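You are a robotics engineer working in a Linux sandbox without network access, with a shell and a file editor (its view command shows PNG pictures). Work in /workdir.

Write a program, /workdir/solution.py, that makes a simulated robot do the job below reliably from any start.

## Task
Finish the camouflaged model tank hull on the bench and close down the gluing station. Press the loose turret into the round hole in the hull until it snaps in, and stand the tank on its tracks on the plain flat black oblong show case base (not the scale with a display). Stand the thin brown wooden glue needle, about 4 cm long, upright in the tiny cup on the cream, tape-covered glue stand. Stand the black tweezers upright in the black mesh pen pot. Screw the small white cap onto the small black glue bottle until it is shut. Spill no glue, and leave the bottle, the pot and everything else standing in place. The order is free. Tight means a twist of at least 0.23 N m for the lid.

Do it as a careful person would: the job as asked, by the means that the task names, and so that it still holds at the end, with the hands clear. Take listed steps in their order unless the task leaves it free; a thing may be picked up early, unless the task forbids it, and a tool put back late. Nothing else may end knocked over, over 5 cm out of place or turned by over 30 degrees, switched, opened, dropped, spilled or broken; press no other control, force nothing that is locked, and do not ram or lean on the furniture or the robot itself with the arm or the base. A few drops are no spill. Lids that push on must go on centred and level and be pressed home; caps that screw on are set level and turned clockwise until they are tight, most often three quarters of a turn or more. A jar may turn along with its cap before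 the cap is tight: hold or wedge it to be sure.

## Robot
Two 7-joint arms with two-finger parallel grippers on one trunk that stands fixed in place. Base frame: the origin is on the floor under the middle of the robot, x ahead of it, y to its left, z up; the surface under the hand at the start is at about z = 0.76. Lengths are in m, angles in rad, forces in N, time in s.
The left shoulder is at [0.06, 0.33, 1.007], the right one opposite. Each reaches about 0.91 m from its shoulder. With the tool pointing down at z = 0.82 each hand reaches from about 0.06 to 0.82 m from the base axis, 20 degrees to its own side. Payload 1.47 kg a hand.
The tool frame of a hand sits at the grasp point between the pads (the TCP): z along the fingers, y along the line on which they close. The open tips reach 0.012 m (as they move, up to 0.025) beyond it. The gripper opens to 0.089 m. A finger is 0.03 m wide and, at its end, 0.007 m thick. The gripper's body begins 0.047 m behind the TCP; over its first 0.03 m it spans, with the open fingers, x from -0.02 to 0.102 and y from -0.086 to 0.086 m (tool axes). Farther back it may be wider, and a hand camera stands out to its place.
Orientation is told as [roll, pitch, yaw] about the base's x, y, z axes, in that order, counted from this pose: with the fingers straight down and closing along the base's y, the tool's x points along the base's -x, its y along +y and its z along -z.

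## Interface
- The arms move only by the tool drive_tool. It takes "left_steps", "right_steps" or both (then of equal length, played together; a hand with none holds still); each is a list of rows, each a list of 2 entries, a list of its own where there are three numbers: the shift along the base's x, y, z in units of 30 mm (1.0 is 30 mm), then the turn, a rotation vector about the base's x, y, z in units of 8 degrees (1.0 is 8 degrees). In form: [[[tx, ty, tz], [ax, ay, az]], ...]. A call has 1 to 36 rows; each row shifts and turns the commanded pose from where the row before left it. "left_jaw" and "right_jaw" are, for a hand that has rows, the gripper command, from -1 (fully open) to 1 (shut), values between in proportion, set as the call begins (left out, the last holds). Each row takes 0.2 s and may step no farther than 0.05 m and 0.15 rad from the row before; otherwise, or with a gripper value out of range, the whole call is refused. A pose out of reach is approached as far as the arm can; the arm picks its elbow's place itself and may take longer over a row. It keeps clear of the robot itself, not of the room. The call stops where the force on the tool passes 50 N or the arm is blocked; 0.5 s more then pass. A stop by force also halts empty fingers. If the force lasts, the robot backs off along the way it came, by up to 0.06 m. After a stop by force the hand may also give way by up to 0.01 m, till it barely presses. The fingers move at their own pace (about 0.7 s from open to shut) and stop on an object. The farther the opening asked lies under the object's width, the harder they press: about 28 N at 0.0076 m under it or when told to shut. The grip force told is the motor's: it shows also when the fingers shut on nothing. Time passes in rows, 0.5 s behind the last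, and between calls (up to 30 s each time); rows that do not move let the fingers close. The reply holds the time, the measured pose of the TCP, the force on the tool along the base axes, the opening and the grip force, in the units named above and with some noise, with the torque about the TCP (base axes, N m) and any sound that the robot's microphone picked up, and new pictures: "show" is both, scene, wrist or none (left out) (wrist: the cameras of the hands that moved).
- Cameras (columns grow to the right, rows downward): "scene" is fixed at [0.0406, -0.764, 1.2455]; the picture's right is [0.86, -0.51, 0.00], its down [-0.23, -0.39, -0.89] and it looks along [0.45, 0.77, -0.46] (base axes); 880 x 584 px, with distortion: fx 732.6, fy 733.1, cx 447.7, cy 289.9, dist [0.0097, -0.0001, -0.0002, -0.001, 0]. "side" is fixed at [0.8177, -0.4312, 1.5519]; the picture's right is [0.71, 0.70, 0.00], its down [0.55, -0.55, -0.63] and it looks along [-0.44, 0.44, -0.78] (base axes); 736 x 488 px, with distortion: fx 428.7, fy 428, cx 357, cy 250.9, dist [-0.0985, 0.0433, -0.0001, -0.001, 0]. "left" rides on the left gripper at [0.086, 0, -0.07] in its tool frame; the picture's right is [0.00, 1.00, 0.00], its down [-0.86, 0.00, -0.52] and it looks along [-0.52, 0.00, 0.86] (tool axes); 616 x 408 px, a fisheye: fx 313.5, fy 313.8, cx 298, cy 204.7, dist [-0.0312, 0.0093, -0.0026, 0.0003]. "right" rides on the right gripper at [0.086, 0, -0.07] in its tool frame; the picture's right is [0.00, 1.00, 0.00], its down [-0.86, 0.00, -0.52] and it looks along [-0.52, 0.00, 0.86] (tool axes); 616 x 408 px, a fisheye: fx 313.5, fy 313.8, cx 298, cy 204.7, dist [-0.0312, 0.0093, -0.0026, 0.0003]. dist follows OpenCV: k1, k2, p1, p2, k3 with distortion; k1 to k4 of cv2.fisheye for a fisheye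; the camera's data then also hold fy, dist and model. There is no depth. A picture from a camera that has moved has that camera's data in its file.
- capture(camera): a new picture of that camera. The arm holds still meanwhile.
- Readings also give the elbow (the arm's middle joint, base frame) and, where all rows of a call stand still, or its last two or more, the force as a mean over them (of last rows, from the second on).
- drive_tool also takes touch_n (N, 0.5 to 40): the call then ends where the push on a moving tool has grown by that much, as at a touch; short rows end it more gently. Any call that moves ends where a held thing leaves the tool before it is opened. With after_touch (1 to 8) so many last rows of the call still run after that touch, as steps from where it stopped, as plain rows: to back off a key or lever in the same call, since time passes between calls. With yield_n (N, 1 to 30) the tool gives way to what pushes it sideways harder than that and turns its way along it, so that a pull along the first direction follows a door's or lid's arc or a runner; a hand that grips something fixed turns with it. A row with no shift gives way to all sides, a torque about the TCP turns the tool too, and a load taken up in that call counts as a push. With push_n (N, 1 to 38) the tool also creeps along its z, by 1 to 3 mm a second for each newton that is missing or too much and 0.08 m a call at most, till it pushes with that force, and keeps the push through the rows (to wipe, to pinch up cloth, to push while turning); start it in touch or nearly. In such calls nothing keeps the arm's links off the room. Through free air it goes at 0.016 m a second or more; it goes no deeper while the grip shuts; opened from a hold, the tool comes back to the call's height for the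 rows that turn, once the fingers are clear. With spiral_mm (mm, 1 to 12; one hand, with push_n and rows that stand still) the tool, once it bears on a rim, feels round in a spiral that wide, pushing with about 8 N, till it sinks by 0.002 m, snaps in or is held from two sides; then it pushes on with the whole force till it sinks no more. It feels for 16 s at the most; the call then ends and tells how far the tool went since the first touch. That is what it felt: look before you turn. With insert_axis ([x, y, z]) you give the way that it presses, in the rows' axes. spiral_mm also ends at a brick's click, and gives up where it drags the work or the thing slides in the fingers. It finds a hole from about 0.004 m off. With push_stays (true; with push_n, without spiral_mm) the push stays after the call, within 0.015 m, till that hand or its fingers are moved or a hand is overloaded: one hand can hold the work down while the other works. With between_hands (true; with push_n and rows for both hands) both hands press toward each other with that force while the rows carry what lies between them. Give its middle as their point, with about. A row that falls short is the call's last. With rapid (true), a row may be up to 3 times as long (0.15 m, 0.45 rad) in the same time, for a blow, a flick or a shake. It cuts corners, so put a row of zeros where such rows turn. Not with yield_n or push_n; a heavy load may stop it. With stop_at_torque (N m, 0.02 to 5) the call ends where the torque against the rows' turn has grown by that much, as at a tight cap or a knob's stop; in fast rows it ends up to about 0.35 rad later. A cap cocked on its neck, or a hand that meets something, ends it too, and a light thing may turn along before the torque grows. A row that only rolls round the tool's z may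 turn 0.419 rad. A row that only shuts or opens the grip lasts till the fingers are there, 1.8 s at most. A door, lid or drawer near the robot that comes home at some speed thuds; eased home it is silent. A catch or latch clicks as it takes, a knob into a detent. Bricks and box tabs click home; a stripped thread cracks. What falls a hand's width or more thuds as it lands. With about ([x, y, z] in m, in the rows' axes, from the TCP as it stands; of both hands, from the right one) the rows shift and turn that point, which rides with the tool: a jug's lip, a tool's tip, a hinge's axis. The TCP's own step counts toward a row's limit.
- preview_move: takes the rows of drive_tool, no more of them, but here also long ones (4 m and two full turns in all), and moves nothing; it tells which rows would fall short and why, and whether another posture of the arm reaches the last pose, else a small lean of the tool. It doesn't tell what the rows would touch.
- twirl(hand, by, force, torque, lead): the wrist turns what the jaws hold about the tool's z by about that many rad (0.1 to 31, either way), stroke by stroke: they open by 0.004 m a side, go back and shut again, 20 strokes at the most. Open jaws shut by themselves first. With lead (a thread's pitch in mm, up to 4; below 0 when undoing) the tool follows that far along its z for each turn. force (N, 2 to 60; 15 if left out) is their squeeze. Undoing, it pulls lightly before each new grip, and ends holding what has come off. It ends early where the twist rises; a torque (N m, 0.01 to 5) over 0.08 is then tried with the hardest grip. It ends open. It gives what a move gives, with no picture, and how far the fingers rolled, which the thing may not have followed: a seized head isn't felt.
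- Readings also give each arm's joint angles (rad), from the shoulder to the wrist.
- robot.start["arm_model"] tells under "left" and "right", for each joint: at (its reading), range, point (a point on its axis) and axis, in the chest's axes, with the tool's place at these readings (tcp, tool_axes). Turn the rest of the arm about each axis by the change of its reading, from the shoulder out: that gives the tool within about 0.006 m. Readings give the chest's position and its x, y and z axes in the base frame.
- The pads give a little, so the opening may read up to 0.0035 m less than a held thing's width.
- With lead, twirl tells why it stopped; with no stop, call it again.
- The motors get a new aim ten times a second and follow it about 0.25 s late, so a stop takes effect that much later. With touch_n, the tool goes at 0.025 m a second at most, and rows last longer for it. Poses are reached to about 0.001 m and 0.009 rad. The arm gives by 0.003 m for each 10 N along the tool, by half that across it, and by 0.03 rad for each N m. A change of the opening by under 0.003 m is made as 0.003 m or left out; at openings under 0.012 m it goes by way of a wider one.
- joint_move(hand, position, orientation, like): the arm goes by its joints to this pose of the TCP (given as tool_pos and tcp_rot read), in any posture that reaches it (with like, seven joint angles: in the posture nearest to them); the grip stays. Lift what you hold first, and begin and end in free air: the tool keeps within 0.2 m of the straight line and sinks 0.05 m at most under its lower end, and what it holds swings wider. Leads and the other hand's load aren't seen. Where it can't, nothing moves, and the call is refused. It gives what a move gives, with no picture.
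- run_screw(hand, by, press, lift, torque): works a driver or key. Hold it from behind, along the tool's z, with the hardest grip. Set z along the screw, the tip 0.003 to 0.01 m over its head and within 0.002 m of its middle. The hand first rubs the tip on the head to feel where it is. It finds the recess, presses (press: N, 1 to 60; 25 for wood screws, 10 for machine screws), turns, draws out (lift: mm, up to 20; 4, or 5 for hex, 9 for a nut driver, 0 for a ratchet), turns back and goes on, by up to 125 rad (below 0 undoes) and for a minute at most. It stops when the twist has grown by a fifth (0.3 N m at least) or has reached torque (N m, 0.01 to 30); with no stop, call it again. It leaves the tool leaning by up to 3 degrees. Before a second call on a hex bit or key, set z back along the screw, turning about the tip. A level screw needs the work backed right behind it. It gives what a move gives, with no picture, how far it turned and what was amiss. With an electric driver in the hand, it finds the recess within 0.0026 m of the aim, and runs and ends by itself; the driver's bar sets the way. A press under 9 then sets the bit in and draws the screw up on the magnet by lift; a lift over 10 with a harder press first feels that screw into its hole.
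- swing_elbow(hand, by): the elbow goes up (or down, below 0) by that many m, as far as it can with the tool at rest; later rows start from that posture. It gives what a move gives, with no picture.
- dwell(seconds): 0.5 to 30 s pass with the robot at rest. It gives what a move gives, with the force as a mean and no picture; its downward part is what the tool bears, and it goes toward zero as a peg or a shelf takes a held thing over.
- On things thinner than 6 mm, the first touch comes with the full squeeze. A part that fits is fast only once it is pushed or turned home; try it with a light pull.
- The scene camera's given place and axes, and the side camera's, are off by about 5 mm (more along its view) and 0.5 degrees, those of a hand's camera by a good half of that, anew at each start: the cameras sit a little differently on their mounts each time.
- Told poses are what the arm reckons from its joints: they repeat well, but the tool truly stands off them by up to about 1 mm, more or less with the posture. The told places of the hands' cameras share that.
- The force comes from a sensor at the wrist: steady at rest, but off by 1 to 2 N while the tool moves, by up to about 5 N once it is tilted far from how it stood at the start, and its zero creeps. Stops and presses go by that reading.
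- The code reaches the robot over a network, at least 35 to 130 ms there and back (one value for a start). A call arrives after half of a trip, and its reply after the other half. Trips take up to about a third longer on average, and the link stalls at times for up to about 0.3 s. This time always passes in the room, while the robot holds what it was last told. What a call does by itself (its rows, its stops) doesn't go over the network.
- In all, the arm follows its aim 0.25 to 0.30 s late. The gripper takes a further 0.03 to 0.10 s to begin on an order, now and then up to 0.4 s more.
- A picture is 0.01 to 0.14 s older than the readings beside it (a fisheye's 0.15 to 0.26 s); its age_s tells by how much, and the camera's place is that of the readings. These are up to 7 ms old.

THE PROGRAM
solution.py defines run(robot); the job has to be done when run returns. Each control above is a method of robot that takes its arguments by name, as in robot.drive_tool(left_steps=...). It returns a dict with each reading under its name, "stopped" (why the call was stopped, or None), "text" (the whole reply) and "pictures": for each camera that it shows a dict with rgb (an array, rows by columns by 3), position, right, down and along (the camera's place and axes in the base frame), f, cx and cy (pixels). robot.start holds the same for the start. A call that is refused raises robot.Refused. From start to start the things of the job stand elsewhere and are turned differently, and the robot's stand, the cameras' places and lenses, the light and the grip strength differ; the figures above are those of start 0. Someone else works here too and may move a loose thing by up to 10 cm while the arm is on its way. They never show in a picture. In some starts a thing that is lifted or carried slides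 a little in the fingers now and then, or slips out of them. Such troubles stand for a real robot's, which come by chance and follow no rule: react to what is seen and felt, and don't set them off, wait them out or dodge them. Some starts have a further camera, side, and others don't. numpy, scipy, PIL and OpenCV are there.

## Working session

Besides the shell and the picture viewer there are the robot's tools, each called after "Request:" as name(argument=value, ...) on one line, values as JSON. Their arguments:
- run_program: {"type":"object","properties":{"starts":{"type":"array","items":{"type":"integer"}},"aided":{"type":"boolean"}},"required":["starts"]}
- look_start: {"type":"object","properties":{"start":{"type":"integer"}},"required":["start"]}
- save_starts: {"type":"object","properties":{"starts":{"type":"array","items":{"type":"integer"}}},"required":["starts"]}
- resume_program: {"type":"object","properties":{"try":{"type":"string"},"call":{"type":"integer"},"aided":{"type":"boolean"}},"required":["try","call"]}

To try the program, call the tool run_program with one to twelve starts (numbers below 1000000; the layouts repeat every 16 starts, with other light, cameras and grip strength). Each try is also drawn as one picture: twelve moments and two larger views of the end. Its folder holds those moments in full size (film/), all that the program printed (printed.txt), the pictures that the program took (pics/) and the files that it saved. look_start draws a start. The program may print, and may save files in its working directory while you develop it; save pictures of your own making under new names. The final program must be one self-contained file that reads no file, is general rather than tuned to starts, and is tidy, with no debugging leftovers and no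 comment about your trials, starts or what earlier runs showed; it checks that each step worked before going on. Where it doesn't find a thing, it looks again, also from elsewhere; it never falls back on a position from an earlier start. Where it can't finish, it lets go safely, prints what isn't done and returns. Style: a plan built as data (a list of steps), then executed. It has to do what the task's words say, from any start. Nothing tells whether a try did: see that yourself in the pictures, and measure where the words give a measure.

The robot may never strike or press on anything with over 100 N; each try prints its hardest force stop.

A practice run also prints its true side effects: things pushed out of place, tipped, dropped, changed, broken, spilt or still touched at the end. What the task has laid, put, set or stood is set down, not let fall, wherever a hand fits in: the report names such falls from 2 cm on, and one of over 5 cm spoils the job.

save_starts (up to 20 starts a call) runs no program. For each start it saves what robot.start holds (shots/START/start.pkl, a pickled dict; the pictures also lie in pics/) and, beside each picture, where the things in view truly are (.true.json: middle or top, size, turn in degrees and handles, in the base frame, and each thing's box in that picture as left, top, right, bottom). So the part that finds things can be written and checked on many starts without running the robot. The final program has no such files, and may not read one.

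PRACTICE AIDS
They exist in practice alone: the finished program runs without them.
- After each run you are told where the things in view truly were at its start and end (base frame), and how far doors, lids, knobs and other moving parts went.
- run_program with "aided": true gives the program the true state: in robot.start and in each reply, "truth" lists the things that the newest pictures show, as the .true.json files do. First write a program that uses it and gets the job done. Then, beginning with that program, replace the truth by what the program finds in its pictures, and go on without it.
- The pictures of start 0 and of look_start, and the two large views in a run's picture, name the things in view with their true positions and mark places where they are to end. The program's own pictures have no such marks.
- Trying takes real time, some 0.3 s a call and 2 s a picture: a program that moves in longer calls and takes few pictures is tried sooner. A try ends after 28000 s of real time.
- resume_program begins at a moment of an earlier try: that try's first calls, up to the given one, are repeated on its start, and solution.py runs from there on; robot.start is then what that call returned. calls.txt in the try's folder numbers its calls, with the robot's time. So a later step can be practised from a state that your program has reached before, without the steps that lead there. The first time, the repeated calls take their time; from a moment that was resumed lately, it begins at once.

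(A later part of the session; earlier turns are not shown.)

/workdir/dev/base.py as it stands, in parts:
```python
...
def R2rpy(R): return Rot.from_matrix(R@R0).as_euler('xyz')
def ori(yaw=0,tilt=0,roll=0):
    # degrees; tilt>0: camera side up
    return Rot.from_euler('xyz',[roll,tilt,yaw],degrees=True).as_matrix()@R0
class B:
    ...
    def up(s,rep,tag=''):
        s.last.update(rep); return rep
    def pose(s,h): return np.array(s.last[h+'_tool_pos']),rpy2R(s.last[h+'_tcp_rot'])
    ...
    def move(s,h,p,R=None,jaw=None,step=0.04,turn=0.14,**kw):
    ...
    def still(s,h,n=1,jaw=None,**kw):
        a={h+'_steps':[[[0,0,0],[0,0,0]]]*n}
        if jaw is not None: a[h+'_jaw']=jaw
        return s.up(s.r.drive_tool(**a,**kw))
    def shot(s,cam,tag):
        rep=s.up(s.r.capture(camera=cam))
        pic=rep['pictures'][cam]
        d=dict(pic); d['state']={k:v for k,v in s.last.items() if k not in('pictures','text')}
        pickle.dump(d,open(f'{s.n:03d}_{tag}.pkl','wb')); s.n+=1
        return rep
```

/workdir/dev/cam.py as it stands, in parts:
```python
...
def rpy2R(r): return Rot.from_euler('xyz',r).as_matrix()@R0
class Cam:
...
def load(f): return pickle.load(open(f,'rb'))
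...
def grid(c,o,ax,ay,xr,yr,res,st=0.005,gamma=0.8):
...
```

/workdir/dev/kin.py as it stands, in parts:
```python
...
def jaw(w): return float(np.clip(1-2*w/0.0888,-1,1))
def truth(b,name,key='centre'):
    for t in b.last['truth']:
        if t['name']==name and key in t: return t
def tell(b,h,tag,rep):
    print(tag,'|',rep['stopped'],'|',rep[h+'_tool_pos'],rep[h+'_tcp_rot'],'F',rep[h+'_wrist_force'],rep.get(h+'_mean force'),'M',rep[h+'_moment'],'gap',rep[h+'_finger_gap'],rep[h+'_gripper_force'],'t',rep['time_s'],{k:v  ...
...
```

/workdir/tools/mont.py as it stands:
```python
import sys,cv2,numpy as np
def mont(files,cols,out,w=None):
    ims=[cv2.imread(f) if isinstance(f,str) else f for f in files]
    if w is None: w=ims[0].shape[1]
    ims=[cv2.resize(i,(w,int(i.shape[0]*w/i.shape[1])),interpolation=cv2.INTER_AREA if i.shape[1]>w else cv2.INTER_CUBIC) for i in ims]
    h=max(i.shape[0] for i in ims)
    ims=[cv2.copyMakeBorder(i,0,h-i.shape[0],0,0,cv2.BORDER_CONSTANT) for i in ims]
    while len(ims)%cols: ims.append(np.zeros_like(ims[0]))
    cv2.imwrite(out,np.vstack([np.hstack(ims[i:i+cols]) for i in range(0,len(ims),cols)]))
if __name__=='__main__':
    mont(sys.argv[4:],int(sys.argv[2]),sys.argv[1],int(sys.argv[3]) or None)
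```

Request:
run_program(starts=[0], aided=true)

```text
start 0: the program ran to its end; ended at 24 s after 22 calls; force stops 0; side effects: turret is still touched; picture: runs/009_start0/film.png
truly, at the start (base frame, m): model tank hull middle [0.368, 0.074, 0.771], turned -106.0 degrees; case top [0.316, 0.19, 0.772], turned -86.0 degrees; glue needle middle [0.273, 0.125, 0.762], turned -90.0 degrees; glue cup top [0.331, -0.041, 0.779], turned -90.0 degrees; black tweezers middle [0.264, -0.289, 0.764], turned -65.0 degrees; pen pot top [0.62, -0.237, 0.764], turned 113.0 degrees; lens glue bottle middle [0.664, -0.089, 0.796], turned 116.0 degrees; curing box power switch middle [0.495, -0.365, 0.866], turned to 8.0 degrees (shut 8.0, open -8.0); show case middle [0.316, 0.19, 0.766], turned -86.0 degrees; lid middle [0.48, -0.22, 0.768], turned -90.0 degrees; used foil sheet middle [0.36, -0.212, 0.76], its own corners [[0.309, -0.193, 0.76], [0.323, -0.251, 0.76], [0.41, -0.231, 0.76], [0.397, -0.172, 0.76]], 100% lying open; holographic foil sheet middle [0.345, -0.141, 0.76], its own corners [[0.282, -0.115, 0.76], [0.299, -0.192, 0.765], [0.408, -0.168, 0.76], [0.391, -0.09, 0.76]], 100% lying open; clear backing film middle [0.288, -0.196, 0.76], its own corners [[0.271, -0.174, 0.76], [0.284, -0.223, 0.76], [0.305, -0.217, 0.76], [0.292, -0.169, 0.76]], 100% lying open; dusting brush middle [0.462, 0.345, 0.765], turned -86.0 degrees; curing box start button middle [0.495, -0.49, 0.867], slid to -0.0 (shut 0.0, open 0.004); grey turret tray middle [0.585, 0.215, 0.768], turned -90.0 degrees
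truly, at the end (base frame, m): model tank hull middle [0.368, 0.074, 0.771], turned -106.0 degrees; case top [0.316, 0.19, 0.772], turned -86.0 degrees; glue needle middle [0.273, 0.125, 0.762], turned -90.0 degrees; glue cup top [0.331, -0.041, 0.779], turned -90.0 degrees; black tweezers middle [0.264, -0.289, 0.764], turned -65.0 degrees; pen pot top [0.62, -0.237, 0.764], turned 113.0 degrees; lens glue bottle middle [0.664, -0.089, 0.796], turned 116.0 degrees; model turret middle [0.341, 0.08, 0.874], turned -104.0 degrees; model stowage box middle [0.405, 0.03, 0.761], turned 20.0 degrees; foil snippet middle [0.416, 0.008, 0.76], its own corners [[0.408, 0.017, 0.76], [0.406, 0.001, 0.76], [0.424, -0.001, 0.76], [0.426, 0.015, 0.76]], 100% lying open; foil snippet middle [0.415, -0.012, 0.76], its own corners [[0.405, -0.008, 0.76], [0.407, -0.02, 0.76], [0.425, -0.016, 0.76], [0.423, -0.004, 0.76]], 100% lying open; model road wheel middle [0.376, -0.027, 0.762], turned -69.0 degrees; taped glue stand middle [0.327, -0.039, 0.779], turned -97.0 degrees; rolled tape scrap middle [0.362, -0.034, 0.762], turned 7.0 degrees; foil offcut middle [0.458, 0.001, 0.76], its own corners [[0.43, 0.041, 0.76], [0.439, -0.043, 0.76], [0.483, -0.039, 0.76], [0.485, 0.047, 0.76]], 100% lying open; model hatch middle [0.377, -0.051, 0.765], turned 40.0 degrees
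truly, parts that move: curing box power switch turns from 8 (shut) to -8 (open) degrees: 8 at the start, 8 to 8 on the way, 8 at the end; curing box start button slides from 0 (shut) to 4 (open) mm: -0 at the start, -0 to -0 on the way, -0 at the end; black tweezers leaf turns from 0 (shut) to 2 (open) degrees: -0 at the start, -0 to -0 on the way, -0 at the end; zero button slides from 0 (shut) to 4 (open) mm: -0 at the start, -0 to -0 on the way, -0 at the end; count button slides from 0 (shut) to 5 (open) mm: -0 at the start, -0 to -0 on the way, -0 at the end
nged by as much as was asked; the commanded pose now lies on the row's line, as far along as the tool got | [0.6132, 0.268, 0.7986] [0.0, -0.005, 0.017] F [-0.1, -0.1, 0.7] None M [0.04, -0.02, 0.01] gap 0.0456 0.4 t 9.6 {'stopped in row 5 (left hand)': "the force on the tool changed by as much as was asked; the commanded pose now lies on the row's line, as far along as the tool got"}
close | None | [0.6122, 0.2684, 0.7991] [-0.005, -0.001, 0.019] F [-0.2, 0.6, 2.2] [0.05, 0.2, 1.57] M [0.06, -0.02, 0.0] gap 0.034 27.7 t 10.9 {}
{'name': 'model turret', 'centre': [0.584, 0.266, 0.773], 'size': [0.036, 0.105, 0.018], 'yaw': -86.0, 'tilt': 1, 'foot_top_z': [0.764, 0.782]}
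move left [0.612  0.2675 0.9456] err [-0.1  0.5 -0.5] [0.17 0.12 0.03] q [-0.553, 0.405, 0.789, 1.709, -0.312, 1.161, -2.803] t 12.4
{'name': 'model turret', 'centre': [0.584, 0.265, 0.919], 'size': [0.036, 0.105, 0.018], 'yaw': -86.0, 'tilt': 0, 'foot_top_z': [0.911, 0.928]}
REFUSED it found no way there; nothing moved [-0.52  0.7   0.48  2.09 -1.83 -1.36 -1.11]
{'name': 'model turret', 'centre': [0.584, 0.265, 0.919], 'size': [0.036, 0.105, 0.018], 'yaw': -86.0, 'tilt': 0, 'foot_top_z': [0.91, 0.928]}
REFUSED it found no way there; nothing moved [ 0.71  0.82 -0.25  2.1   2.45  2.39 -2.71]
{'name': 'model turret', 'centre': [0.584, 0.265, 0.919], 'size': [0.036, 0.105, 0.018], 'yaw': -86.0, 'tilt': 0, 'foot_top_z': [0.91, 0.928]}
jmove right [0.45   0.0741 1.0078] err [ 0.1 -0.2  0.3] [-0.01 -0.02 -0.24] q [0.473, 0.278, -0.073, 2.293, 2.019, 1.525, -2.613] like [ 0.47  0.28 -0.07  2.29  2.01  1.53 -2.61] t 17.3 None
{'name': 'model turret', 'centre': [0.583, 0.265, 0.919], 'size': [0.036, 0.105, 0.018], 'yaw': -86.0, 'tilt': 0, 'foot_top_z': [0.91, 0.928]}
REFUSED it found no way there; nothing moved [ 0.97  0.53 -0.37  2.46  2.77  2.11 -2.85]
{'name': 'model turret', 'centre': [0.583, 0.265, 0.919], 'size': [0.036, 0.105, 0.018], 'yaw': -86.0, 'tilt': 0, 'foot_top_z': [0.91, 0.928]}
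jmove right [ 0.35 -0.35  1.1 ] err [ 0.3 -0.5 -0.1] [0.29 0.   0.  ] q [0.827, -0.798, -0.548, 2.19, -0.379, 1.662, -2.754] like [ 0.83 -0.8  -0.55  2.19 -0.38  1.66 -2.75] t 21.1 None
jmove left [0.368 0.074 0.9  ] err [0.3 0.3 0. ] [ 0.    0.   -0.21] q [0.777, -0.141, -0.084, 2.4, -0.014, 0.883, -2.719] like [ 0.8  -0.14 -0.1   2.4  -0.02  0.88 -2.71] t 23.4 None
{'name': 'model turret', 'centre': [0.341, 0.08, 0.874], 'size': [0.036, 0.105, 0.018], 'yaw': -103.0, 'tilt': 0, 'foot_top_z': [0.865, 0.883]}
```

```bash
cd /workdir; head -c 2500 runs/009_start0/printed.txt; cat > tools/pk.py <<'E'
import sys; sys.path.insert(0,'dev'); sys.path.insert(0,'tools')
from cam import *
from mont import mont
mont([load(f)['rgb'][...,::-1].copy() for f in sys.argv[2:]],int(sys.argv[1]),'view/a.png',616)
E
python tools/pk.py 3 runs/009_start0/*.pkl
```

```text
jmove right [ 0.35 -0.35  1.1 ] err [ 0.3  0.9 -0.1] [0. 0. 0.] q [0.881, -0.817, -0.567, 2.187, -0.407, 1.677, -2.717] like [ 0.89 -0.82 -0.57  2.19 -0.41  1.68 -2.71] t 1.9 None
jmove left [0.612  0.2675 0.8756] err [ 0.3 -0.3 -0.3] [-0.28 -0.12 -0.03] q [-0.536, 0.49, 0.75, 1.808, -0.387, 0.995, -2.754] like [-0.54  0.49  0.76  1.81 -0.4   1.   -2.75] t 4.8 None
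move left [0.612  0.2675 0.8156] err [-0.7 -0.3  0. ] [ 0.4   0.01 -0.03] q [-0.485, 0.583, 0.682, 1.85, -0.478, 0.878, -2.693] t 7.3
STOP stopped in row 5 (left hand): the force on the tool changed by as much as was asked; the commanded pose now lies on the row's line, as far along as the tool got
move left [0.612  0.2675 0.7956] err [1.2 0.5 3. ] [ 0.   -0.29 -0.03] q [-0.476, 0.614, 0.663, 1.857, -0.501, 0.838, -2.684] t 9.6
down | stopped in row 5 (left hand): the force on the tool changed by as much as was asked; the commanded pose now lies on the row's line, as far along as the tool got | [0.6132, 0.268, 0.7986] [0.0, -0.005, 0.017] F [-0.1, -0.1, 0.7] None M [0.04, -0.02, 0.01] gap 0.0456 0.4 t 9.6 {'stopped in row 5 (left hand)': "the force on the tool changed by as much as was asked; the commanded pose now lies on the row's line, as far along as the tool got"}
close | None | [0.6122, 0.2684, 0.7991] [-0.005, -0.001, 0.019] F [-0.2, 0.6, 2.2] [0.05, 0.2, 1.57] M [0.06, -0.02, 0.0] gap 0.034 27.7 t 10.9 {}
{'name': 'model turret', 'centre': [0.584, 0.266, 0.773], 'size': [0.036, 0.105, 0.018], 'yaw': -86.0, 'tilt': 1, 'foot_top_z': [0.764, 0.782]}
move left [0.612  0.2675 0.9456] err [-0.1  0.5 -0.5] [0.17 0.12 0.03] q [-0.553, 0.405, 0.789, 1.709, -0.312, 1.161, -2.803] t 12.4
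{'name': 'model turret', 'centre': [0.584, 0.265, 0.919], 'size': [0.036, 0.105, 0.018], 'yaw': -86.0, 'tilt': 0, 'foot_top_z': [0.911, 0.928]}
REFUSED it found no way there; nothing moved [-0.52  0.7   0.48  2.09 -1.83 -1.36 -1.11]
{'name': 'model turret', 'centre': [0.584, 0.265, 0.919], 'size': [0.036, 0.105, 0.018], 'yaw': -86.0, 'tilt': 0, 'foot_top_z': [0.91, 0.928]}
REFUSED it found no way there; nothing moved [ 0.71  0.82 -0.25  2.1   2.45  2.39 -2.71]
{'name': 'model turret', 'centre': [0.584, 0.265, 0.919], 'size': [0.036, 0.105, 0.018], 'yaw': -86.0, 'tilt': 0, 'foot_top_z': [0.91, 0.928]}
jmove right [0.45   0.0741 1.0078] err [ 0.1 -0.2  0.3] [-0.01 -0.02 -0.24] q [0.473, 0.278, -0.073, 2.293, 2.019, 1.525, -2.613] like [ 0.47  0.28 -0.07  2.29  2.01  1.53 -2.61] t 17.3 None
{'name': 'model turret', 'c
```

View /workdir/view/a.png

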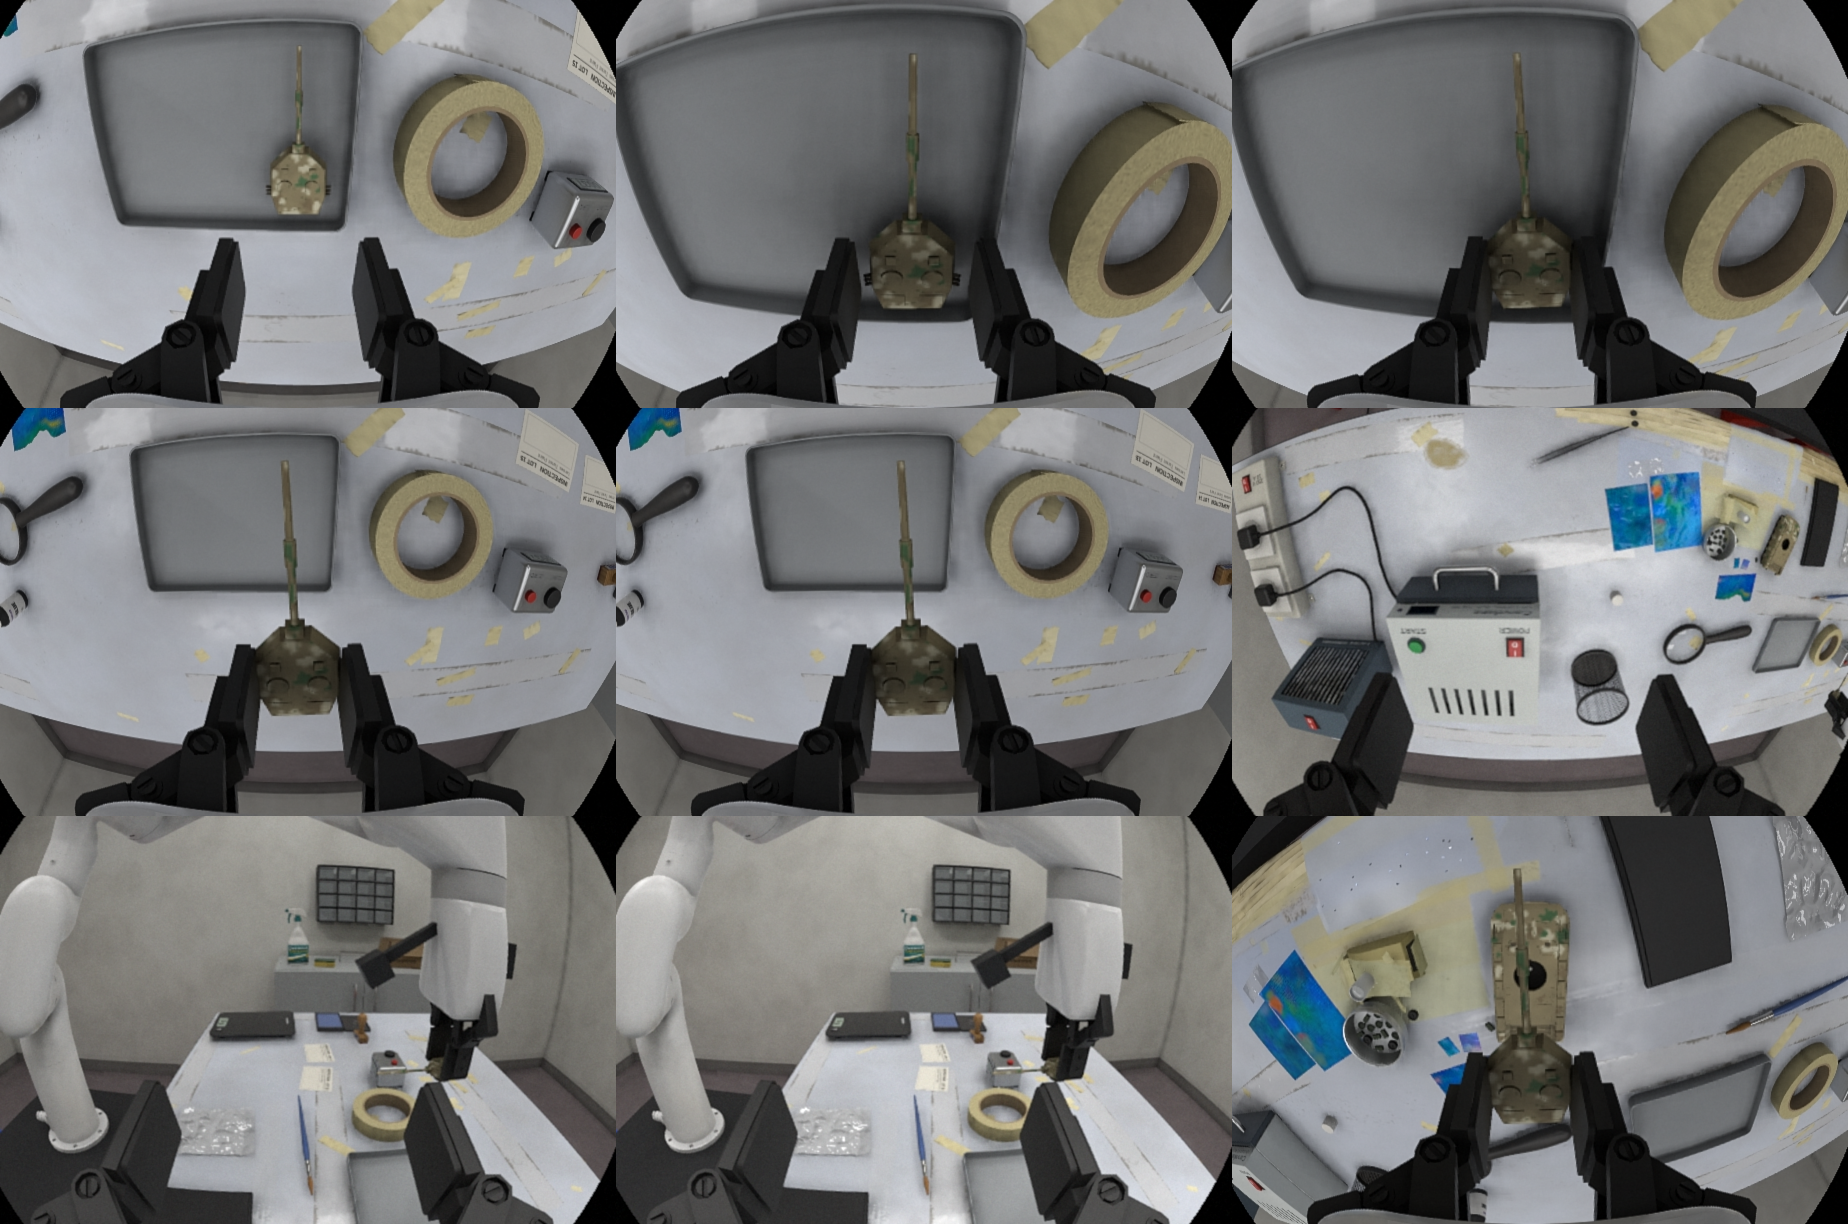

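```bash
cd /workdir; cat runs/009_start0/calls.txt | cut -c1-150; cat > dev/e7.py <<'E'
def look_R(campos,target,up=(0,0,1)):
    a=np.array(target,float)-campos; a/=np.linalg.norm(a); r=np.cross(a,up); r/=np.linalg.norm(r); d=np.cross(a,r)
    M=np.array([[0,1,0],[-0.857,0,-0.516],[-0.516,0,0.857]]).T
    R=np.stack([r,d,a],1)@M.T; U,_,V=np.linalg.svd(R); R=U@V
    return np.array(campos)-R@[0.086,0,-0.07],R
def run(robot):
    b=B(robot); h='left'
    print(list(robot.start))
    b.move(h,[0.47,0.2,1.1],ori(0,0,-45))
    p,R=look_R(np.array([0.45,-0.03,1.06]),[0.45,0.095,1.0]); 
    b.up(robot.joint_move(hand='right',position=[0.45,0.0741-0.02,1.0078-0.02],orientation=list(map(float,R2rpy(look_R(np.array([0.45,-0.01,1.08]),[0.45,0.095,1.04])[1]))),like=[0.47,0.28,-0.07,2.29,2.01,1.53,-2.61]))
    b.shot('right','under'); b.shot('left','x'); print(truth(b,'model turret'))
    b.move(h,[0.47,0.15,1.08],ori(0,0,-75)); b.shot('right','under'); b.shot('left','x'); print(truth(b,'model turret'))
    b.move(h,[0.47,0.13,1.06],ori(0,0,-40)); b.shot('right','under'); b.shot('left','x'); print(truth(b,'model turret'))
    b.move(h,[0.47,0.13,1.08],ori(0,0,-5)); b.shot('right','under'); b.shot('left','x'); print(truth(b,'model turret'))
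E
cat dev/base.py dev/kin.py dev/e7.py > solution.py
```

```text
1 1.9 s joint_move
2 4.8 s joint_move
3 6.0 s drive_tool
4 6.1 s capture
5 7.3 s drive_tool
6 9.6 s drive_tool
7 9.7 s capture
8 10.9 s drive_tool
9 11.0 s capture
10 12.4 s drive_tool
11 12.5 s capture
12 12.7 s capture
13 12.9 s capture
14 17.3 s joint_move
15 17.4 s capture
16 17.5 s capture
17 21.1 s joint_move
18 23.4 s joint_move
19 23.5 s capture
```

Request:
resume_program(try="runs/009_start0", call=10, aided=true)

```text
start 0: the program ran to its end; ended at 25 s after 13 calls; force stops 0; side effects: turret is still touched; picture: runs/010_start0/film.png
truly, at the start (base frame, m): model tank hull middle [0.368, 0.074, 0.771], turned -106.0 degrees; case top [0.316, 0.19, 0.772], turned -86.0 degrees; glue needle middle [0.273, 0.125, 0.762], turned -90.0 degrees; glue cup top [0.331, -0.041, 0.779], turned -90.0 degrees; black tweezers middle [0.264, -0.289, 0.764], turned -65.0 degrees; pen pot top [0.62, -0.237, 0.764], turned 113.0 degrees; lens glue bottle middle [0.664, -0.089, 0.796], turned 116.0 degrees; curing box power switch middle [0.495, -0.365, 0.866], turned to 8.0 degrees (shut 8.0, open -8.0); show case middle [0.316, 0.19, 0.766], turned -86.0 degrees; lid middle [0.48, -0.22, 0.768], turned -90.0 degrees; used foil sheet middle [0.36, -0.212, 0.76], its own corners [[0.309, -0.193, 0.76], [0.323, -0.251, 0.76], [0.41, -0.231, 0.76], [0.397, -0.172, 0.76]], 100% lying open; holographic foil sheet middle [0.345, -0.141, 0.76], its own corners [[0.282, -0.115, 0.76], [0.299, -0.192, 0.765], [0.408, -0.168, 0.76], [0.391, -0.09, 0.76]], 100% lying open; clear backing film middle [0.288, -0.196, 0.76], its own corners [[0.271, -0.174, 0.76], [0.284, -0.223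, 0.76], [0.305, -0.217, 0.76], [0.292, -0.169, 0.76]], 100% lying open; dusting brush middle [0.462, 0.345, 0.765], turned -86.0 degrees; curing box start button middle [0.495, -0.49, 0.867], slid to -0.0 (shut 0.0, open 0.004); grey turret tray middle [0.585, 0.215, 0.768], turned -90.0 degrees
truly, at the end (base frame, m): model tank hull middle [0.368, 0.074, 0.771], turned -106.0 degrees; case top [0.316, 0.19, 0.772], turned -86.0 degrees; glue needle middle [0.273, 0.125, 0.762], turned -90.0 degrees; glue cup top [0.331, -0.041, 0.779], turned -90.0 degrees; black tweezers middle [0.264, -0.289, 0.764], turned -65.0 degrees; pen pot top [0.62, -0.237, 0.764], turned 113.0 degrees; lens glue bottle middle [0.664, -0.089, 0.796], turned 116.0 degrees; model turret middle [0.442, 0.126, 1.055], turned -87.0 degrees; foil offcut middle [0.458, 0.001, 0.76], its own corners [[0.43, 0.041, 0.76], [0.439, -0.043, 0.76], [0.483, -0.039, 0.76], [0.485, 0.047, 0.76]], 100% lying open; foil snippet middle [0.416, 0.008, 0.76], its own corners [[0.408, 0.017, 0.76], [0.406, 0.001, 0.76], [0.424, -0.001, 0.76], [0.426, 0.015, 0.76]], 100% lying open; foil snippet middle [0.415, -0.012, 0.76], its own corners [[0.405, -0.008, 0.76], [0.407, -0.02, 0.76], [0.425, -0.016, 0.76], [0.423, -0.004, 0.76]], 100% lying open; model road wheel middle [0.376, -0.027, 0.762], turned -69.0 degrees; model road wheel middle [0.396, -0.058, 0.766], turned 87.0 degrees; model hatch middle [0.377, -0.051, 0.765], turned 40.0 degrees; rolled tape scrap middle [0.362, -0.034, 0.762], turned 7.0 degrees; model stowage box middle [0.383, -0.06, 0.766], turned 5.0 degrees
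truly, parts that move: curing box power switch turns from 8 (shut) to -8 (open) degrees: 8 at the start, 8 to 8 on the way, 8 at the end; curing box start button slides from 0 (shut) to 4 (open) mm: -0 at the start, -0 to -0 on the way, -0 at the end; black tweezers leaf turns from 0 (shut) to 2 (open) degrees: -0 at the start, -0 to -0 on the way, -0 at the end; zero button slides from 0 (shut) to 4 (open) mm: -0 at the start, -0 to -0 on the way, -0 at the end; count button slides from 0 (shut) to 5 (open) mm: -0 at the start, -0 to -0 on the way, -0 at the end; curing box drawer slides from 0 (shut) to 150 (open) mm: 0 at the start, 0 to 0 on the way, 0 at the end
['stopped', 'text', 'time_s', 'left_tool_pos', 'left_tcp_rot', 'left_wrist_force', 'left_moment', 'left_finger_gap', 'left_gripper_force', 'left_joint angles', 'left_elbow', 'right_tool_pos', 'right_tcp_rot', 'right_wrist_force', 'right_moment', 'right_finger_gap', 'right_gripper_force', 'right_joint angles', 'right_elbow', "left joints allow a turn about the tool's z of", 'chest position', 'chest axes', 'truth', 'pictures', 'arm_model']
move left [0.47 0.2  1.1 ] err [-0.4 -0.4 -0.5] [-0.21  0.11  0.23] q [-1.742, 0.785, 2.04, 2.126, 0.056, 1.126, -2.817] t 14.5
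{'name': 'model turret', 'centre': [0.441, 0.179, 1.082], 'size': [0.036, 0.105, 0.018], 'yaw': -86.0, 'tilt': 45, 'foot_top_z': [1.062, 1.103]}
move left [0.47 0.15 1.08] err [0.3 1.  0.3] [ 0.11 -0.   -0.29] q [-1.527, 1.337, 1.84, 2.358, -0.056, 0.757, -2.824] t 21.3
{'name': 'model turret', 'centre': [0.442, 0.125, 1.075], 'size': [0.036, 0.105, 0.018], 'yaw': -80.0, 'tilt': 75, 'foot_top_z': [1.053, 1.097]}
move left [0.47 0.13 1.06] err [0.1 0.  0. ] [-0.11 -0.4   0.11] q [-1.464, 0.899, 1.974, 2.194, -0.26, 0.972, -2.519] t 23.1
{'name': 'model turret', 'centre': [0.442, 0.112, 1.041], 'size': [0.036, 0.105, 0.018], 'yaw': -87.0, 'tilt': 40, 'foot_top_z': [1.022, 1.06]}
move left [0.47 0.13 1.08] err [ 0.6 -0.3  0.5] [ 0.02  0.29 -0.  ] q [-1.285, 0.401, 1.939, 1.827, -0.307, 1.421, -2.428] t 25.1
{'name': 'model turret', 'centre': [0.442, 0.126, 1.055], 'size': [0.036, 0.105, 0.018], 'yaw': -87.0, 'tilt': 5, 'foot_top_z': [1.044, 1.066]}
```

```bash
cd /workdir; python tools/pk.py 2 runs/010_start0/*under.pkl
```

```text
(no output)
```

View /workdir/view/a.png

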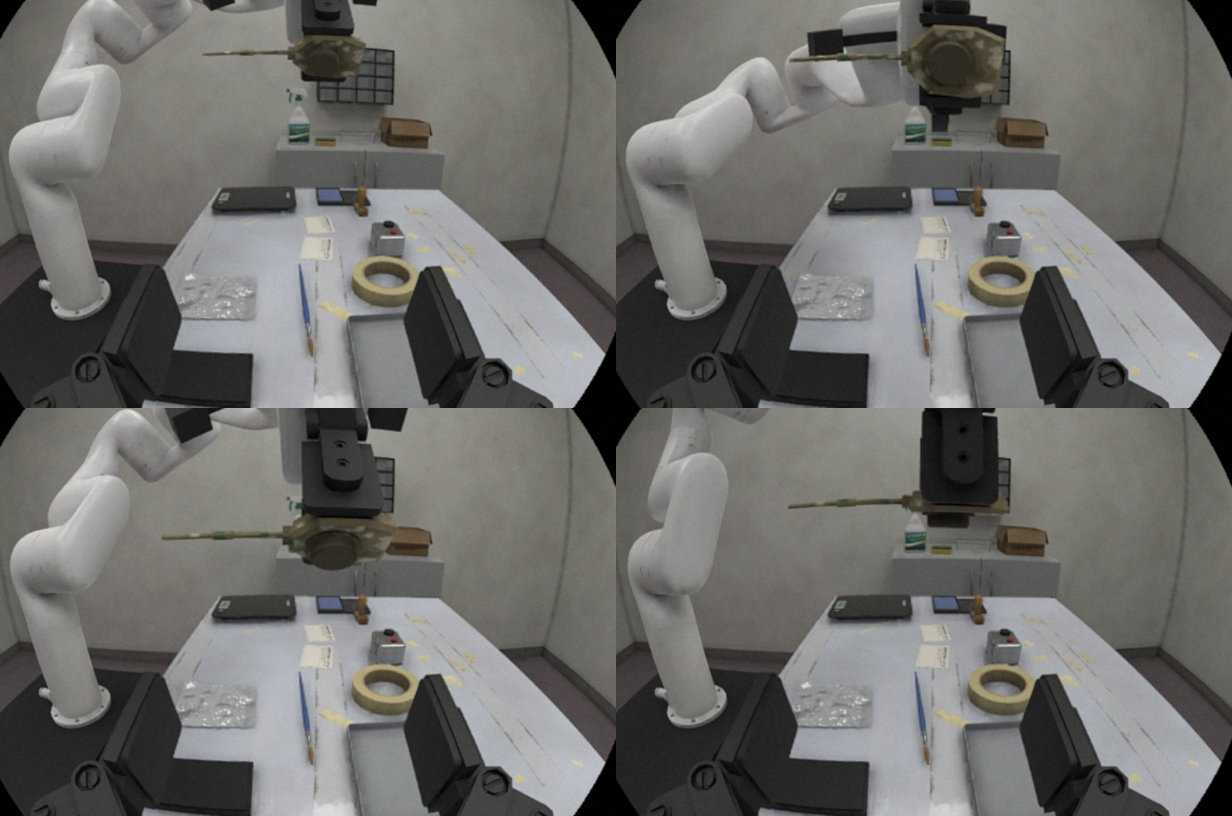

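```bash
cd /workdir; cat > /tmp/v.py <<'E'
import sys,glob; sys.path.insert(0,'dev'); sys.path.insert(0,'tools')
from cam import *
from mont import mont
D=np.load('view/calR.npy')
ims=[]
fs=sorted(glob.glob('runs/010_start0/*under.pkl'))
d=load(fs[1]); s=d['state']; p=np.array(s['left_tool_pos']); R=rpy2R(s['left_tcp_rot']); c=Cam(d,D)
ims.append(grid(c,p+R@[0,0,0.034],-R[:,0],R[:,1],(-0.09,0.04),(-0.03,0.03),0.00015,gamma=0.55))
ims.append(grid(c,p+R@[0,0,0.028],-R[:,0],R[:,1],(-0.09,0.04),(-0.03,0.03),0.00015,gamma=0.55))
d=load(fs[3]); s=d['state']; p=np.array(s['left_tool_pos']); R=rpy2R(s['left_tcp_rot']); c=Cam(d,D)
ims.append(grid(c,p,-R[:,0],R[:,2],(-0.09,0.04),(-0.01,0.05),0.00015,gamma=0.55))
d=load('runs/009_start0/003_lift.pkl'); s=d['state']; p=np.array(s['left_tool_pos']); R=rpy2R(s['left_tcp_rot']); c=Cam(d,np.load('view/calL.npy'))
ims.append(grid(c,p+R@[0,0,0.018],-R[:,0],-R[:,1],(-0.09,0.04),(-0.03,0.03),0.00015,gamma=0.55))
mont([i[...,::-1].copy() for i in ims],2,'view/a.png')
E
python /tmp/v.py
```

```text
(no output)
```

View /workdir/view/a.png

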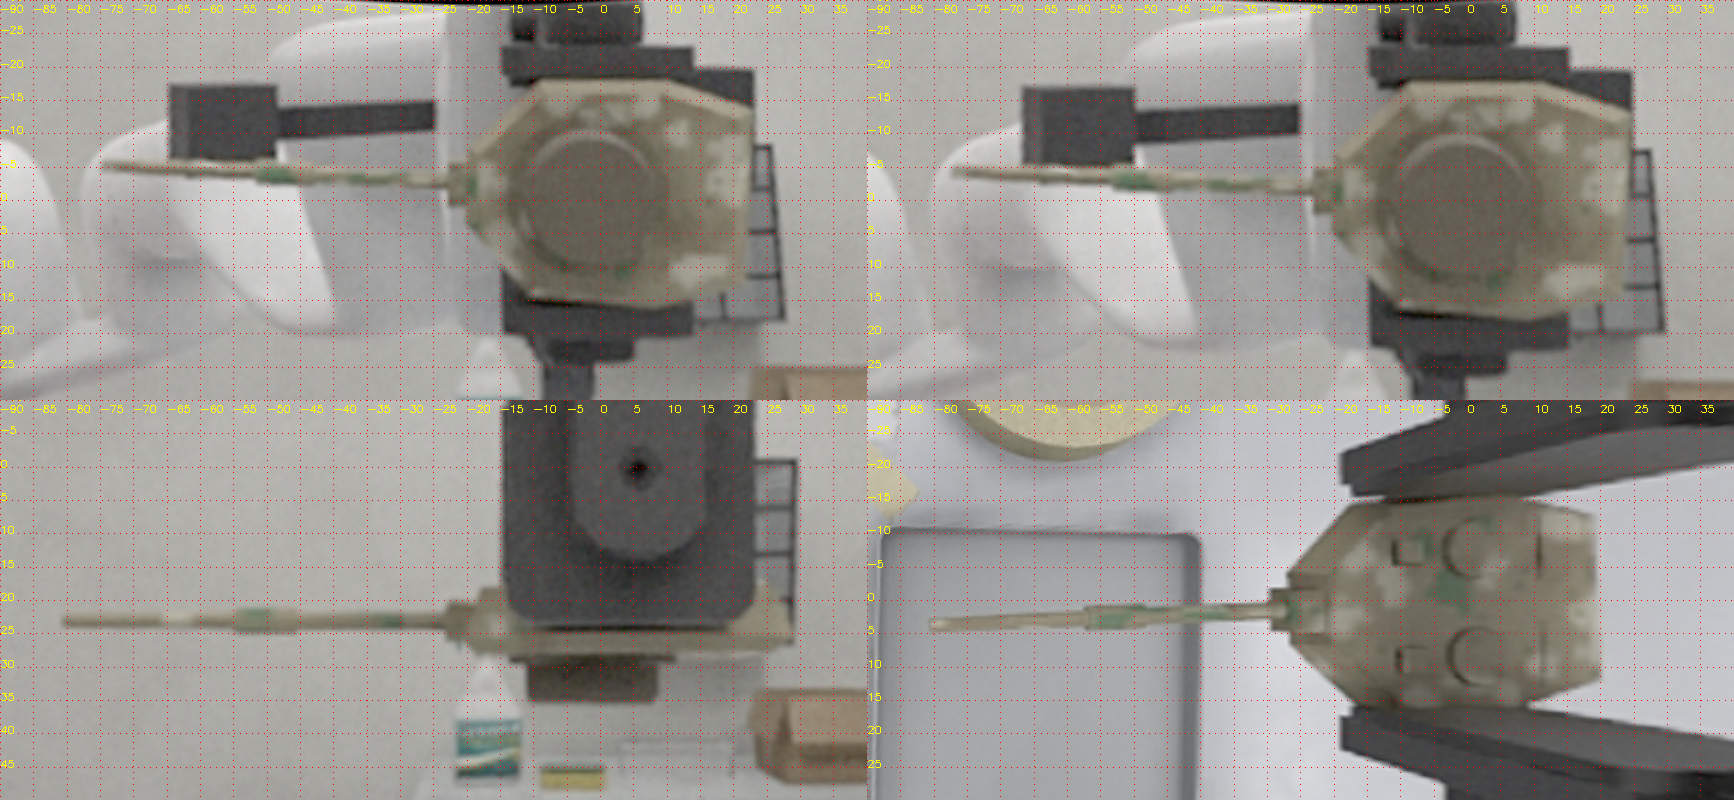

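```bash
cd /workdir; cat > dev/e8.py <<'E'
def run(robot):
    b=B(robot); h='left'
    def tr():
        b.shot(h,'x'); print('    ',truth(b,'model turret'),truth(b,'model tank hull'))
    R=ori(-16); a=-R[:,0]
    hole=np.array([0.368,0.074,0])-0.003*a
    g=hole+0.002*a+[0,0.002,0]
    b.move(h,g+[0,0,0.825],R); tr()
    rep=b.move(h,g+[0,0,0.80],R,step=0.003,touch_n=3); tell(b,h,'touch',rep); tr()
    rep=b.still(h,2,push_n=10,spiral_mm=4); tell(b,h,'spiral',rep); print(rep['text']); tr()
    rep=b.still(h,8,push_n=25); tell(b,h,'push',rep); print(rep['text']); tr()
    rep=b.move(h,b.pose(h)[0]+[0,0,0.015],step=0.003); tell(b,h,'lift',rep); tr()
    rep=b.move(h,b.pose(h)[0]-[0,0,0.02],step=0.003,touch_n=3); tell(b,h,'down',rep); tr()
    b.still(h,1,jaw(0.05)); b.move(h,b.pose(h)[0]+[0,0,0.06]); tr()
E
cat dev/base.py dev/kin.py dev/e8.py > solution.py
```

```text
(no output)
```

Request:
resume_program(try="runs/009_start0", call=18, aided=true)

```text
start 0: the program ran to its end; ended at 51 s after 15 calls; force stops 0; side effects: none; picture: runs/011_start0/film.png
truly, at the start (base frame, m): model tank hull middle [0.368, 0.074, 0.771], turned -106.0 degrees; case top [0.316, 0.19, 0.772], turned -86.0 degrees; glue needle middle [0.273, 0.125, 0.762], turned -90.0 degrees; glue cup top [0.331, -0.041, 0.779], turned -90.0 degrees; black tweezers middle [0.264, -0.289, 0.764], turned -65.0 degrees; pen pot top [0.62, -0.237, 0.764], turned 113.0 degrees; lens glue bottle middle [0.664, -0.089, 0.796], turned 116.0 degrees; curing box power switch middle [0.495, -0.365, 0.866], turned to 8.0 degrees (shut 8.0, open -8.0); show case middle [0.316, 0.19, 0.766], turned -86.0 degrees; lid middle [0.48, -0.22, 0.768], turned -90.0 degrees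; used foil sheet middle [0.36, -0.212, 0.76], its own corners [[0.309, -0.193, 0.76], [0.323, -0.251, 0.76], [0.41, -0.231, 0.76], [0.397, -0.172, 0.76]], 100% lying open; holographic foil sheet middle [0.345, -0.141, 0.76], its own corners [[0.282, -0.115, 0.76], [0.299, -0.192, 0.765], [0.408, -0.168, 0.76], [0.391, -0.09, 0.76]], 100% lying open; clear backing film middle [0.288, -0.196, 0.76], its own corners [[0.271, -0.174, 0.76], [0.284, -0.223, 0.76], [0.305, -0.217, 0.76], [0.292, -0.169, 0.76]], 100% lying open; dusting brush middle [0.462, 0.345, 0.765], turned -86.0 degrees; curing box start button middle [0.495, -0.49, 0.867], slid to -0.0 (shut 0.0, open 0.004); grey turret tray middle [0.585, 0.215, 0.768], turned -90.0 degrees
truly, at the end (base frame, m): model tank hull middle [0.37, 0.077, 0.771], turned -108.0 degrees; case top [0.316, 0.19, 0.772], turned -86.0 degrees; glue needle middle [0.273, 0.125, 0.762], turned -90.0 degrees; glue cup top [0.331, -0.041, 0.779], turned -90.0 degrees; black tweezers middle [0.264, -0.289, 0.764], turned -65.0 degrees; pen pot top [0.62, -0.237, 0.764], turned 113.0 degrees; lens glue bottle middle [0.664, -0.089, 0.796], turned 116.0 degrees; model turret middle [0.341, 0.085, 0.784], turned -104.0 degrees; model stowage box middle [0.405, 0.03, 0.761], turned 20.0 degrees; foil snippet middle [0.416, 0.008, 0.76], its own corners [[0.408, 0.017, 0.76], [0.406, 0.001, 0.76], [0.424, -0.001, 0.76], [0.426, 0.015, 0.76]], 100% lying open; foil snippet middle [0.415, -0.012, 0.76], its own corners [[0.405, -0.008, 0.76], [0.407, -0.02, 0.76], [0.425, -0.016, 0.76], [0.423, -0.004, 0.76]], 100% lying open; model road wheel middle [0.376, -0.027, 0.762], turned -69.0 degrees; rolled tape scrap middle [0.362, -0.034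, 0.762], turned 7.0 degrees; taped glue stand middle [0.327, -0.039, 0.779], turned -97.0 degrees; foil offcut middle [0.458, 0.001, 0.76], its own corners [[0.43, 0.041, 0.76], [0.439, -0.043, 0.76], [0.483, -0.039, 0.76], [0.485, 0.047, 0.76]], 100% lying open; show case middle [0.316, 0.19, 0.766], turned -86.0 degrees
truly, parts that move: curing box power switch turns from 8 (shut) to -8 (open) degrees: 8 at the start, 8 to 8 on the way, 8 at the end; curing box start button slides from 0 (shut) to 4 (open) mm: -0 at the start, -0 to -0 on the way, -0 at the end; zero button slides from 0 (shut) to 4 (open) mm: -0 at the start, -0 to -0 on the way, -0 at the end; count button slides from 0 (shut) to 5 (open) mm: -0 at the start, -0 to -0 on the way, -0 at the end
the tool's z of: [0.349, -5.76]
chest position: [-0.0004, -0.0001, 1.007]
chest axes: [[1.0, 0.0, 0.0004], [0.0, 1.0, -0.0001], [-0.0004, 0.0001, 1.0]]
heard: snap
     {'name': 'model turret', 'centre': [0.343, 0.083, 0.785], 'size': [0.036, 0.105, 0.018], 'yaw': -103.0, 'tilt': 2, 'foot_top_z': [0.774, 0.796]} {'name': 'model tank hull', 'centre': [0.372, 0.075, 0.771], 'size': [0.05, 0.104, 0.022], 'yaw': -108.0, 'tilt': 0, 'foot_top_z': [0.76, 0.782]}
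move left [0.3703 0.0767 0.827 ] err [ -3.1   2.1 -13.1] [-0.07  0.61 -0.  ] q [0.728, 0.035, -0.042, 2.499, 0.002, 0.613, -2.73] t 47.6
lift | None | [0.3672, 0.0788, 0.8139] [0.003, 0.003, -0.274] F [0.0, 0.1, -0.4] None M [0.01, -0.01, 0.01] gap 0.0332 27.7 t 47.6 {}
     {'name': 'model turret', 'centre': [0.339, 0.085, 0.787], 'size': [0.036, 0.105, 0.018], 'yaw': -103.0, 'tilt': 2, 'foot_top_z': [0.776, 0.798]} {'name': 'model tank hull', 'centre': [0.368, 0.077, 0.773], 'size': [0.05, 0.104, 0.022], 'yaw': -108.0, 'tilt': 2, 'foot_top_z': [0.76, 0.786]}
STOP stopped in row 2 (left hand): the force on the tool changed by as much as was asked; the commanded pose now lies on the row's line, as far along as the tool got
move left [0.3672 0.0788 0.7939] err [ 0.6 -0.6 20. ] [-0.13 -0.02  0.  ] q [0.726, 0.037, -0.04, 2.498, 0.002, 0.609, -2.731] t 48.8
down | stopped in row 2 (left hand): the force on the tool changed by as much as was asked; the commanded pose now lies on the row's line, as far along as the tool got | [0.3678, 0.0782, 0.8139] [0.001, 0.002, -0.274] F [0.0, -0.3, 0.2] None M [0.01, -0.05, -0.01] gap 0.0332 28.3 t 48.8 {'stopped in row 2 (left hand)': "the force on the tool changed by as much as was asked; the commanded pose now lies on the row's line, as far along as the tool got"}
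     {'name': 'model turret', 'centre': [0.34, 0.084, 0.787], 'size': [0.036, 0.105, 0.018], 'yaw': -103.0, 'tilt': 2, 'foot_top_z': [0.776, 0.797]} {'name': 'model tank hull', 'centre': [0.369, 0.077, 0.773], 'size': [0.05, 0.104, 0.022], 'yaw': -108.0, 'tilt': 2, 'foot_top_z': [0.76, 0.786]}
move left [0.3678 0.0782 0.8739] err [ 0.   0.2 -0.4] [0. 0. 0.] q [0.719, -0.103, -0.033, 2.445, -0.007, 0.801, -2.724] t 51.0
     {'name': 'model turret', 'centre': [0.341, 0.085, 0.784], 'size': [0.036, 0.105, 0.018], 'yaw': -104.0, 'tilt': 0, 'foot_top_z': [0.775, 0.793]} {'name': 'model tank hull', 'centre': [0.37, 0.077, 0.771], 'size': [0.05, 0.104, 0.022], 'yaw': -108.0, 'tilt': 0, 'foot_top_z': [0.76, 0.782]}
```

```bash
cd /workdir; cat runs/011_start0/printed.txt | cut -c1-700 | grep -v "^left\|^right\|^chest"; python tools/pk.py 4 runs/011_start0/*.pkl
```

```text
move left [0.367  0.0763 0.825 ] err [ 1.  -0.3  0.6] [-0.14 -0.08 -0.21] q [0.756, 0.009, -0.066, 2.489, 0.003, 0.642, -2.738] t 24.1
     {'name': 'model turret', 'centre': [0.34, 0.082, 0.798], 'size': [0.036, 0.105, 0.018], 'yaw': -104.0, 'tilt': 3, 'foot_top_z': [0.787, 0.809]} {'name': 'model tank hull', 'centre': [0.368, 0.074, 0.771], 'size': [0.05, 0.104, 0.022], 'yaw': -106.0, 'tilt': 0, 'foot_top_z': [0.76, 0.782]}
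STOP stopped in row 6 (left hand): the force on the tool changed by as much as was asked; the commanded pose now lies on the row's line, as far along as the tool got
move left [0.367  0.0763 0.8   ] err [ 0.4  0.  13.7] [0.03 0.11 0.42] q [0.754, 0.04, -0.063, 2.496, 0.007, 0.609, -2.73] t 26.0
touch | stopped in row 6 (left hand): the force on the tool changed by as much as was asked; the commanded pose now lies on the row's line, as far along as the tool got | [0.3674, 0.0763, 0.8137] [0.0, 0.002, -0.272] F [-0.1, -0.1, 0.5] None M [0.02, -0.01, 0.0] gap 0.0332 27.7 t 26.0 {'stopped in row 6 (left hand)': "the force on the tool changed by as much as was asked; the commanded pose now lies on the row's line, as far along as the tool got"}
     {'name': 'model turret', 'centre': [0.34, 0.082, 0.787], 'size': [0.036, 0.105, 0.018], 'yaw': -103.0, 'tilt': 3, 'foot_top_z': [0.776, 0.798]} {'name': 'model tank hull', 'centre': [0.369, 0.075, 0.771], 'size': [0.05, 0.104, 0.022], 'yaw': -107.0, 'tilt': 0, 'foot_top_z': [0.76, 0.782]}
spiral | None | [0.3692, 0.078, 0.8131] [0.007, -0.003, -0.274] F [-0.8, 2.4, 8.7] [-0.7, -0.15, 8.08] M [0.12, -0.02, 0.02] gap 0.0332 28.1 t 43.4 {'the left tool went since the first touch': [0.0013, 0.0024, -0.0002]}
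time_s: 43.4
the left tool went since the first touch: [0.0013, 0.0024, -0.0002]
     {'name': 'model turret', 'centre': [0.342, 0.084, 0.786], 'size': [0.036, 0.105, 0.018], 'yaw': -103.0, 'tilt': 2, 'foot_top_z': [0.775, 0.797]} {'name': 'model tank hull', 'centre': [0.371, 0.077, 0.771], 'size': [0.05, 0.104, 0.022], 'yaw': -108.0, 'tilt': 0, 'foot_top_z': [0.76, 0.782]}
push | None | [0.3703, 0.0767, 0.812] [0.007, -0.007, -0.274] F [-5.4, 5.2, 24.7] [-5.06, 4.97, 22.88] M [0.25, 0.04, 0.02] gap 0.0332 28.0 t 45.7 {'heard': 'snap'}
time_s: 45.7
heard: snap
     {'name': 'model turret', 'centre': [0.343, 0.083, 0.785], 'size': [0.036, 0.105, 0.018], 'yaw': -103.0, 'tilt': 2, 'foot_top_z': [0.774, 0.796]} {'name': 'model tank hull', 'centre': [0.372, 0.075, 0.771], 'size': [0.05, 0.104, 0.022], 'yaw': -108.0, 'tilt': 0, 'foot_top_z': [0.76, 0.782]}
move left [0.3703 0.0767 0.827 ] err [ -3.1   2.1 -13.1] [-0.07  0.61 -0.  ] q [0.728, 0.035, -0.042, 2.499, 0.002, 0.613, -2.73] t 47.6
lift | None | [0.3672, 0.0788, 0.8139] [0.003, 0.003, -0.274] F [0.0, 0.1, -0.4] None M [0.01, -0.01, 0.01] gap 0.0332 27.7 t 47.6 {}
     {'name': 'model turret', 'centre': [0.339, 0.085, 0.787], 'size': [0.036, 0.105, 0.018], 'yaw': -103.0, 'tilt': 2, 'foot_top_z': [0.776, 0.798]} {'name': 'model tank hull', 'centre': [0.368, 0.077, 0.773], 'size': [0.05, 0.104, 0.022], 'yaw': -108.0, 'tilt': 2, 'foot_top_z': [0.76, 0.786]}
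STOP stopped in row 2 (left hand): the force on the tool changed by as much as was asked; the commanded pose now lies on the row's line, as far along as the tool got
move left [0.3672 0.0788 0.7939] err [ 0.6 -0.6 20. ] [-0.13 -0.02  0.  ] q [0.726, 0.037, -0.04, 2.498, 0.002, 0.609, -2.731] t 48.8
down | stopped in row 2 (left hand): the force on the tool changed by as much as was asked; the commanded pose now lies on the row's line, as far along as the tool got | [0.3678, 0.0782, 0.8139] [0.001, 0.002, -0.274] F [0.0, -0.3, 0.2] None M [0.01, -0.05, -0.01] gap 0.0332 28.3 t 48.8 {'stopped in row 2 (left hand)': "the force on the tool changed by as much as was asked; the commanded pose now lies on the row's line, as far along as the tool got"}
     {'name': 'model turret', 'centre': [0.34, 0.084, 0.787], 'size': [0.036, 0.105, 0.018], 'yaw': -103.0, 'tilt': 2, 'foot_top_z': [0.776, 0.797]} {'name': 'model tank hull', 'centre': [0.369, 0.077, 0.773], 'size': [0.05, 0.104, 0.022], 'yaw': -108.0, 'tilt': 2, 'foot_top_z': [0.76, 0.786]}
move left [0.3678 0.0782 0.8739] err [ 0.   0.2 -0.4] [0. 0. 0.] q [0.719, -0.103, -0.033, 2.445, -0.007, 0.801, -2.724] t 51.0
     {'name': 'model turret', 'centre': [0.341, 0.085, 0.784], 'size': [0.036, 0.105, 0.018], 'yaw': -104.0, 'tilt': 0, 'foot_top_z': [0.775, 0.793]} {'name': 'model tank hull', 'centre': [0.37, 0.077, 0.771], 'size': [0.05, 0.104, 0.022], 'yaw': -108.0, 'tilt': 0, 'foot_top_z': [0.76, 0.782]}
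```

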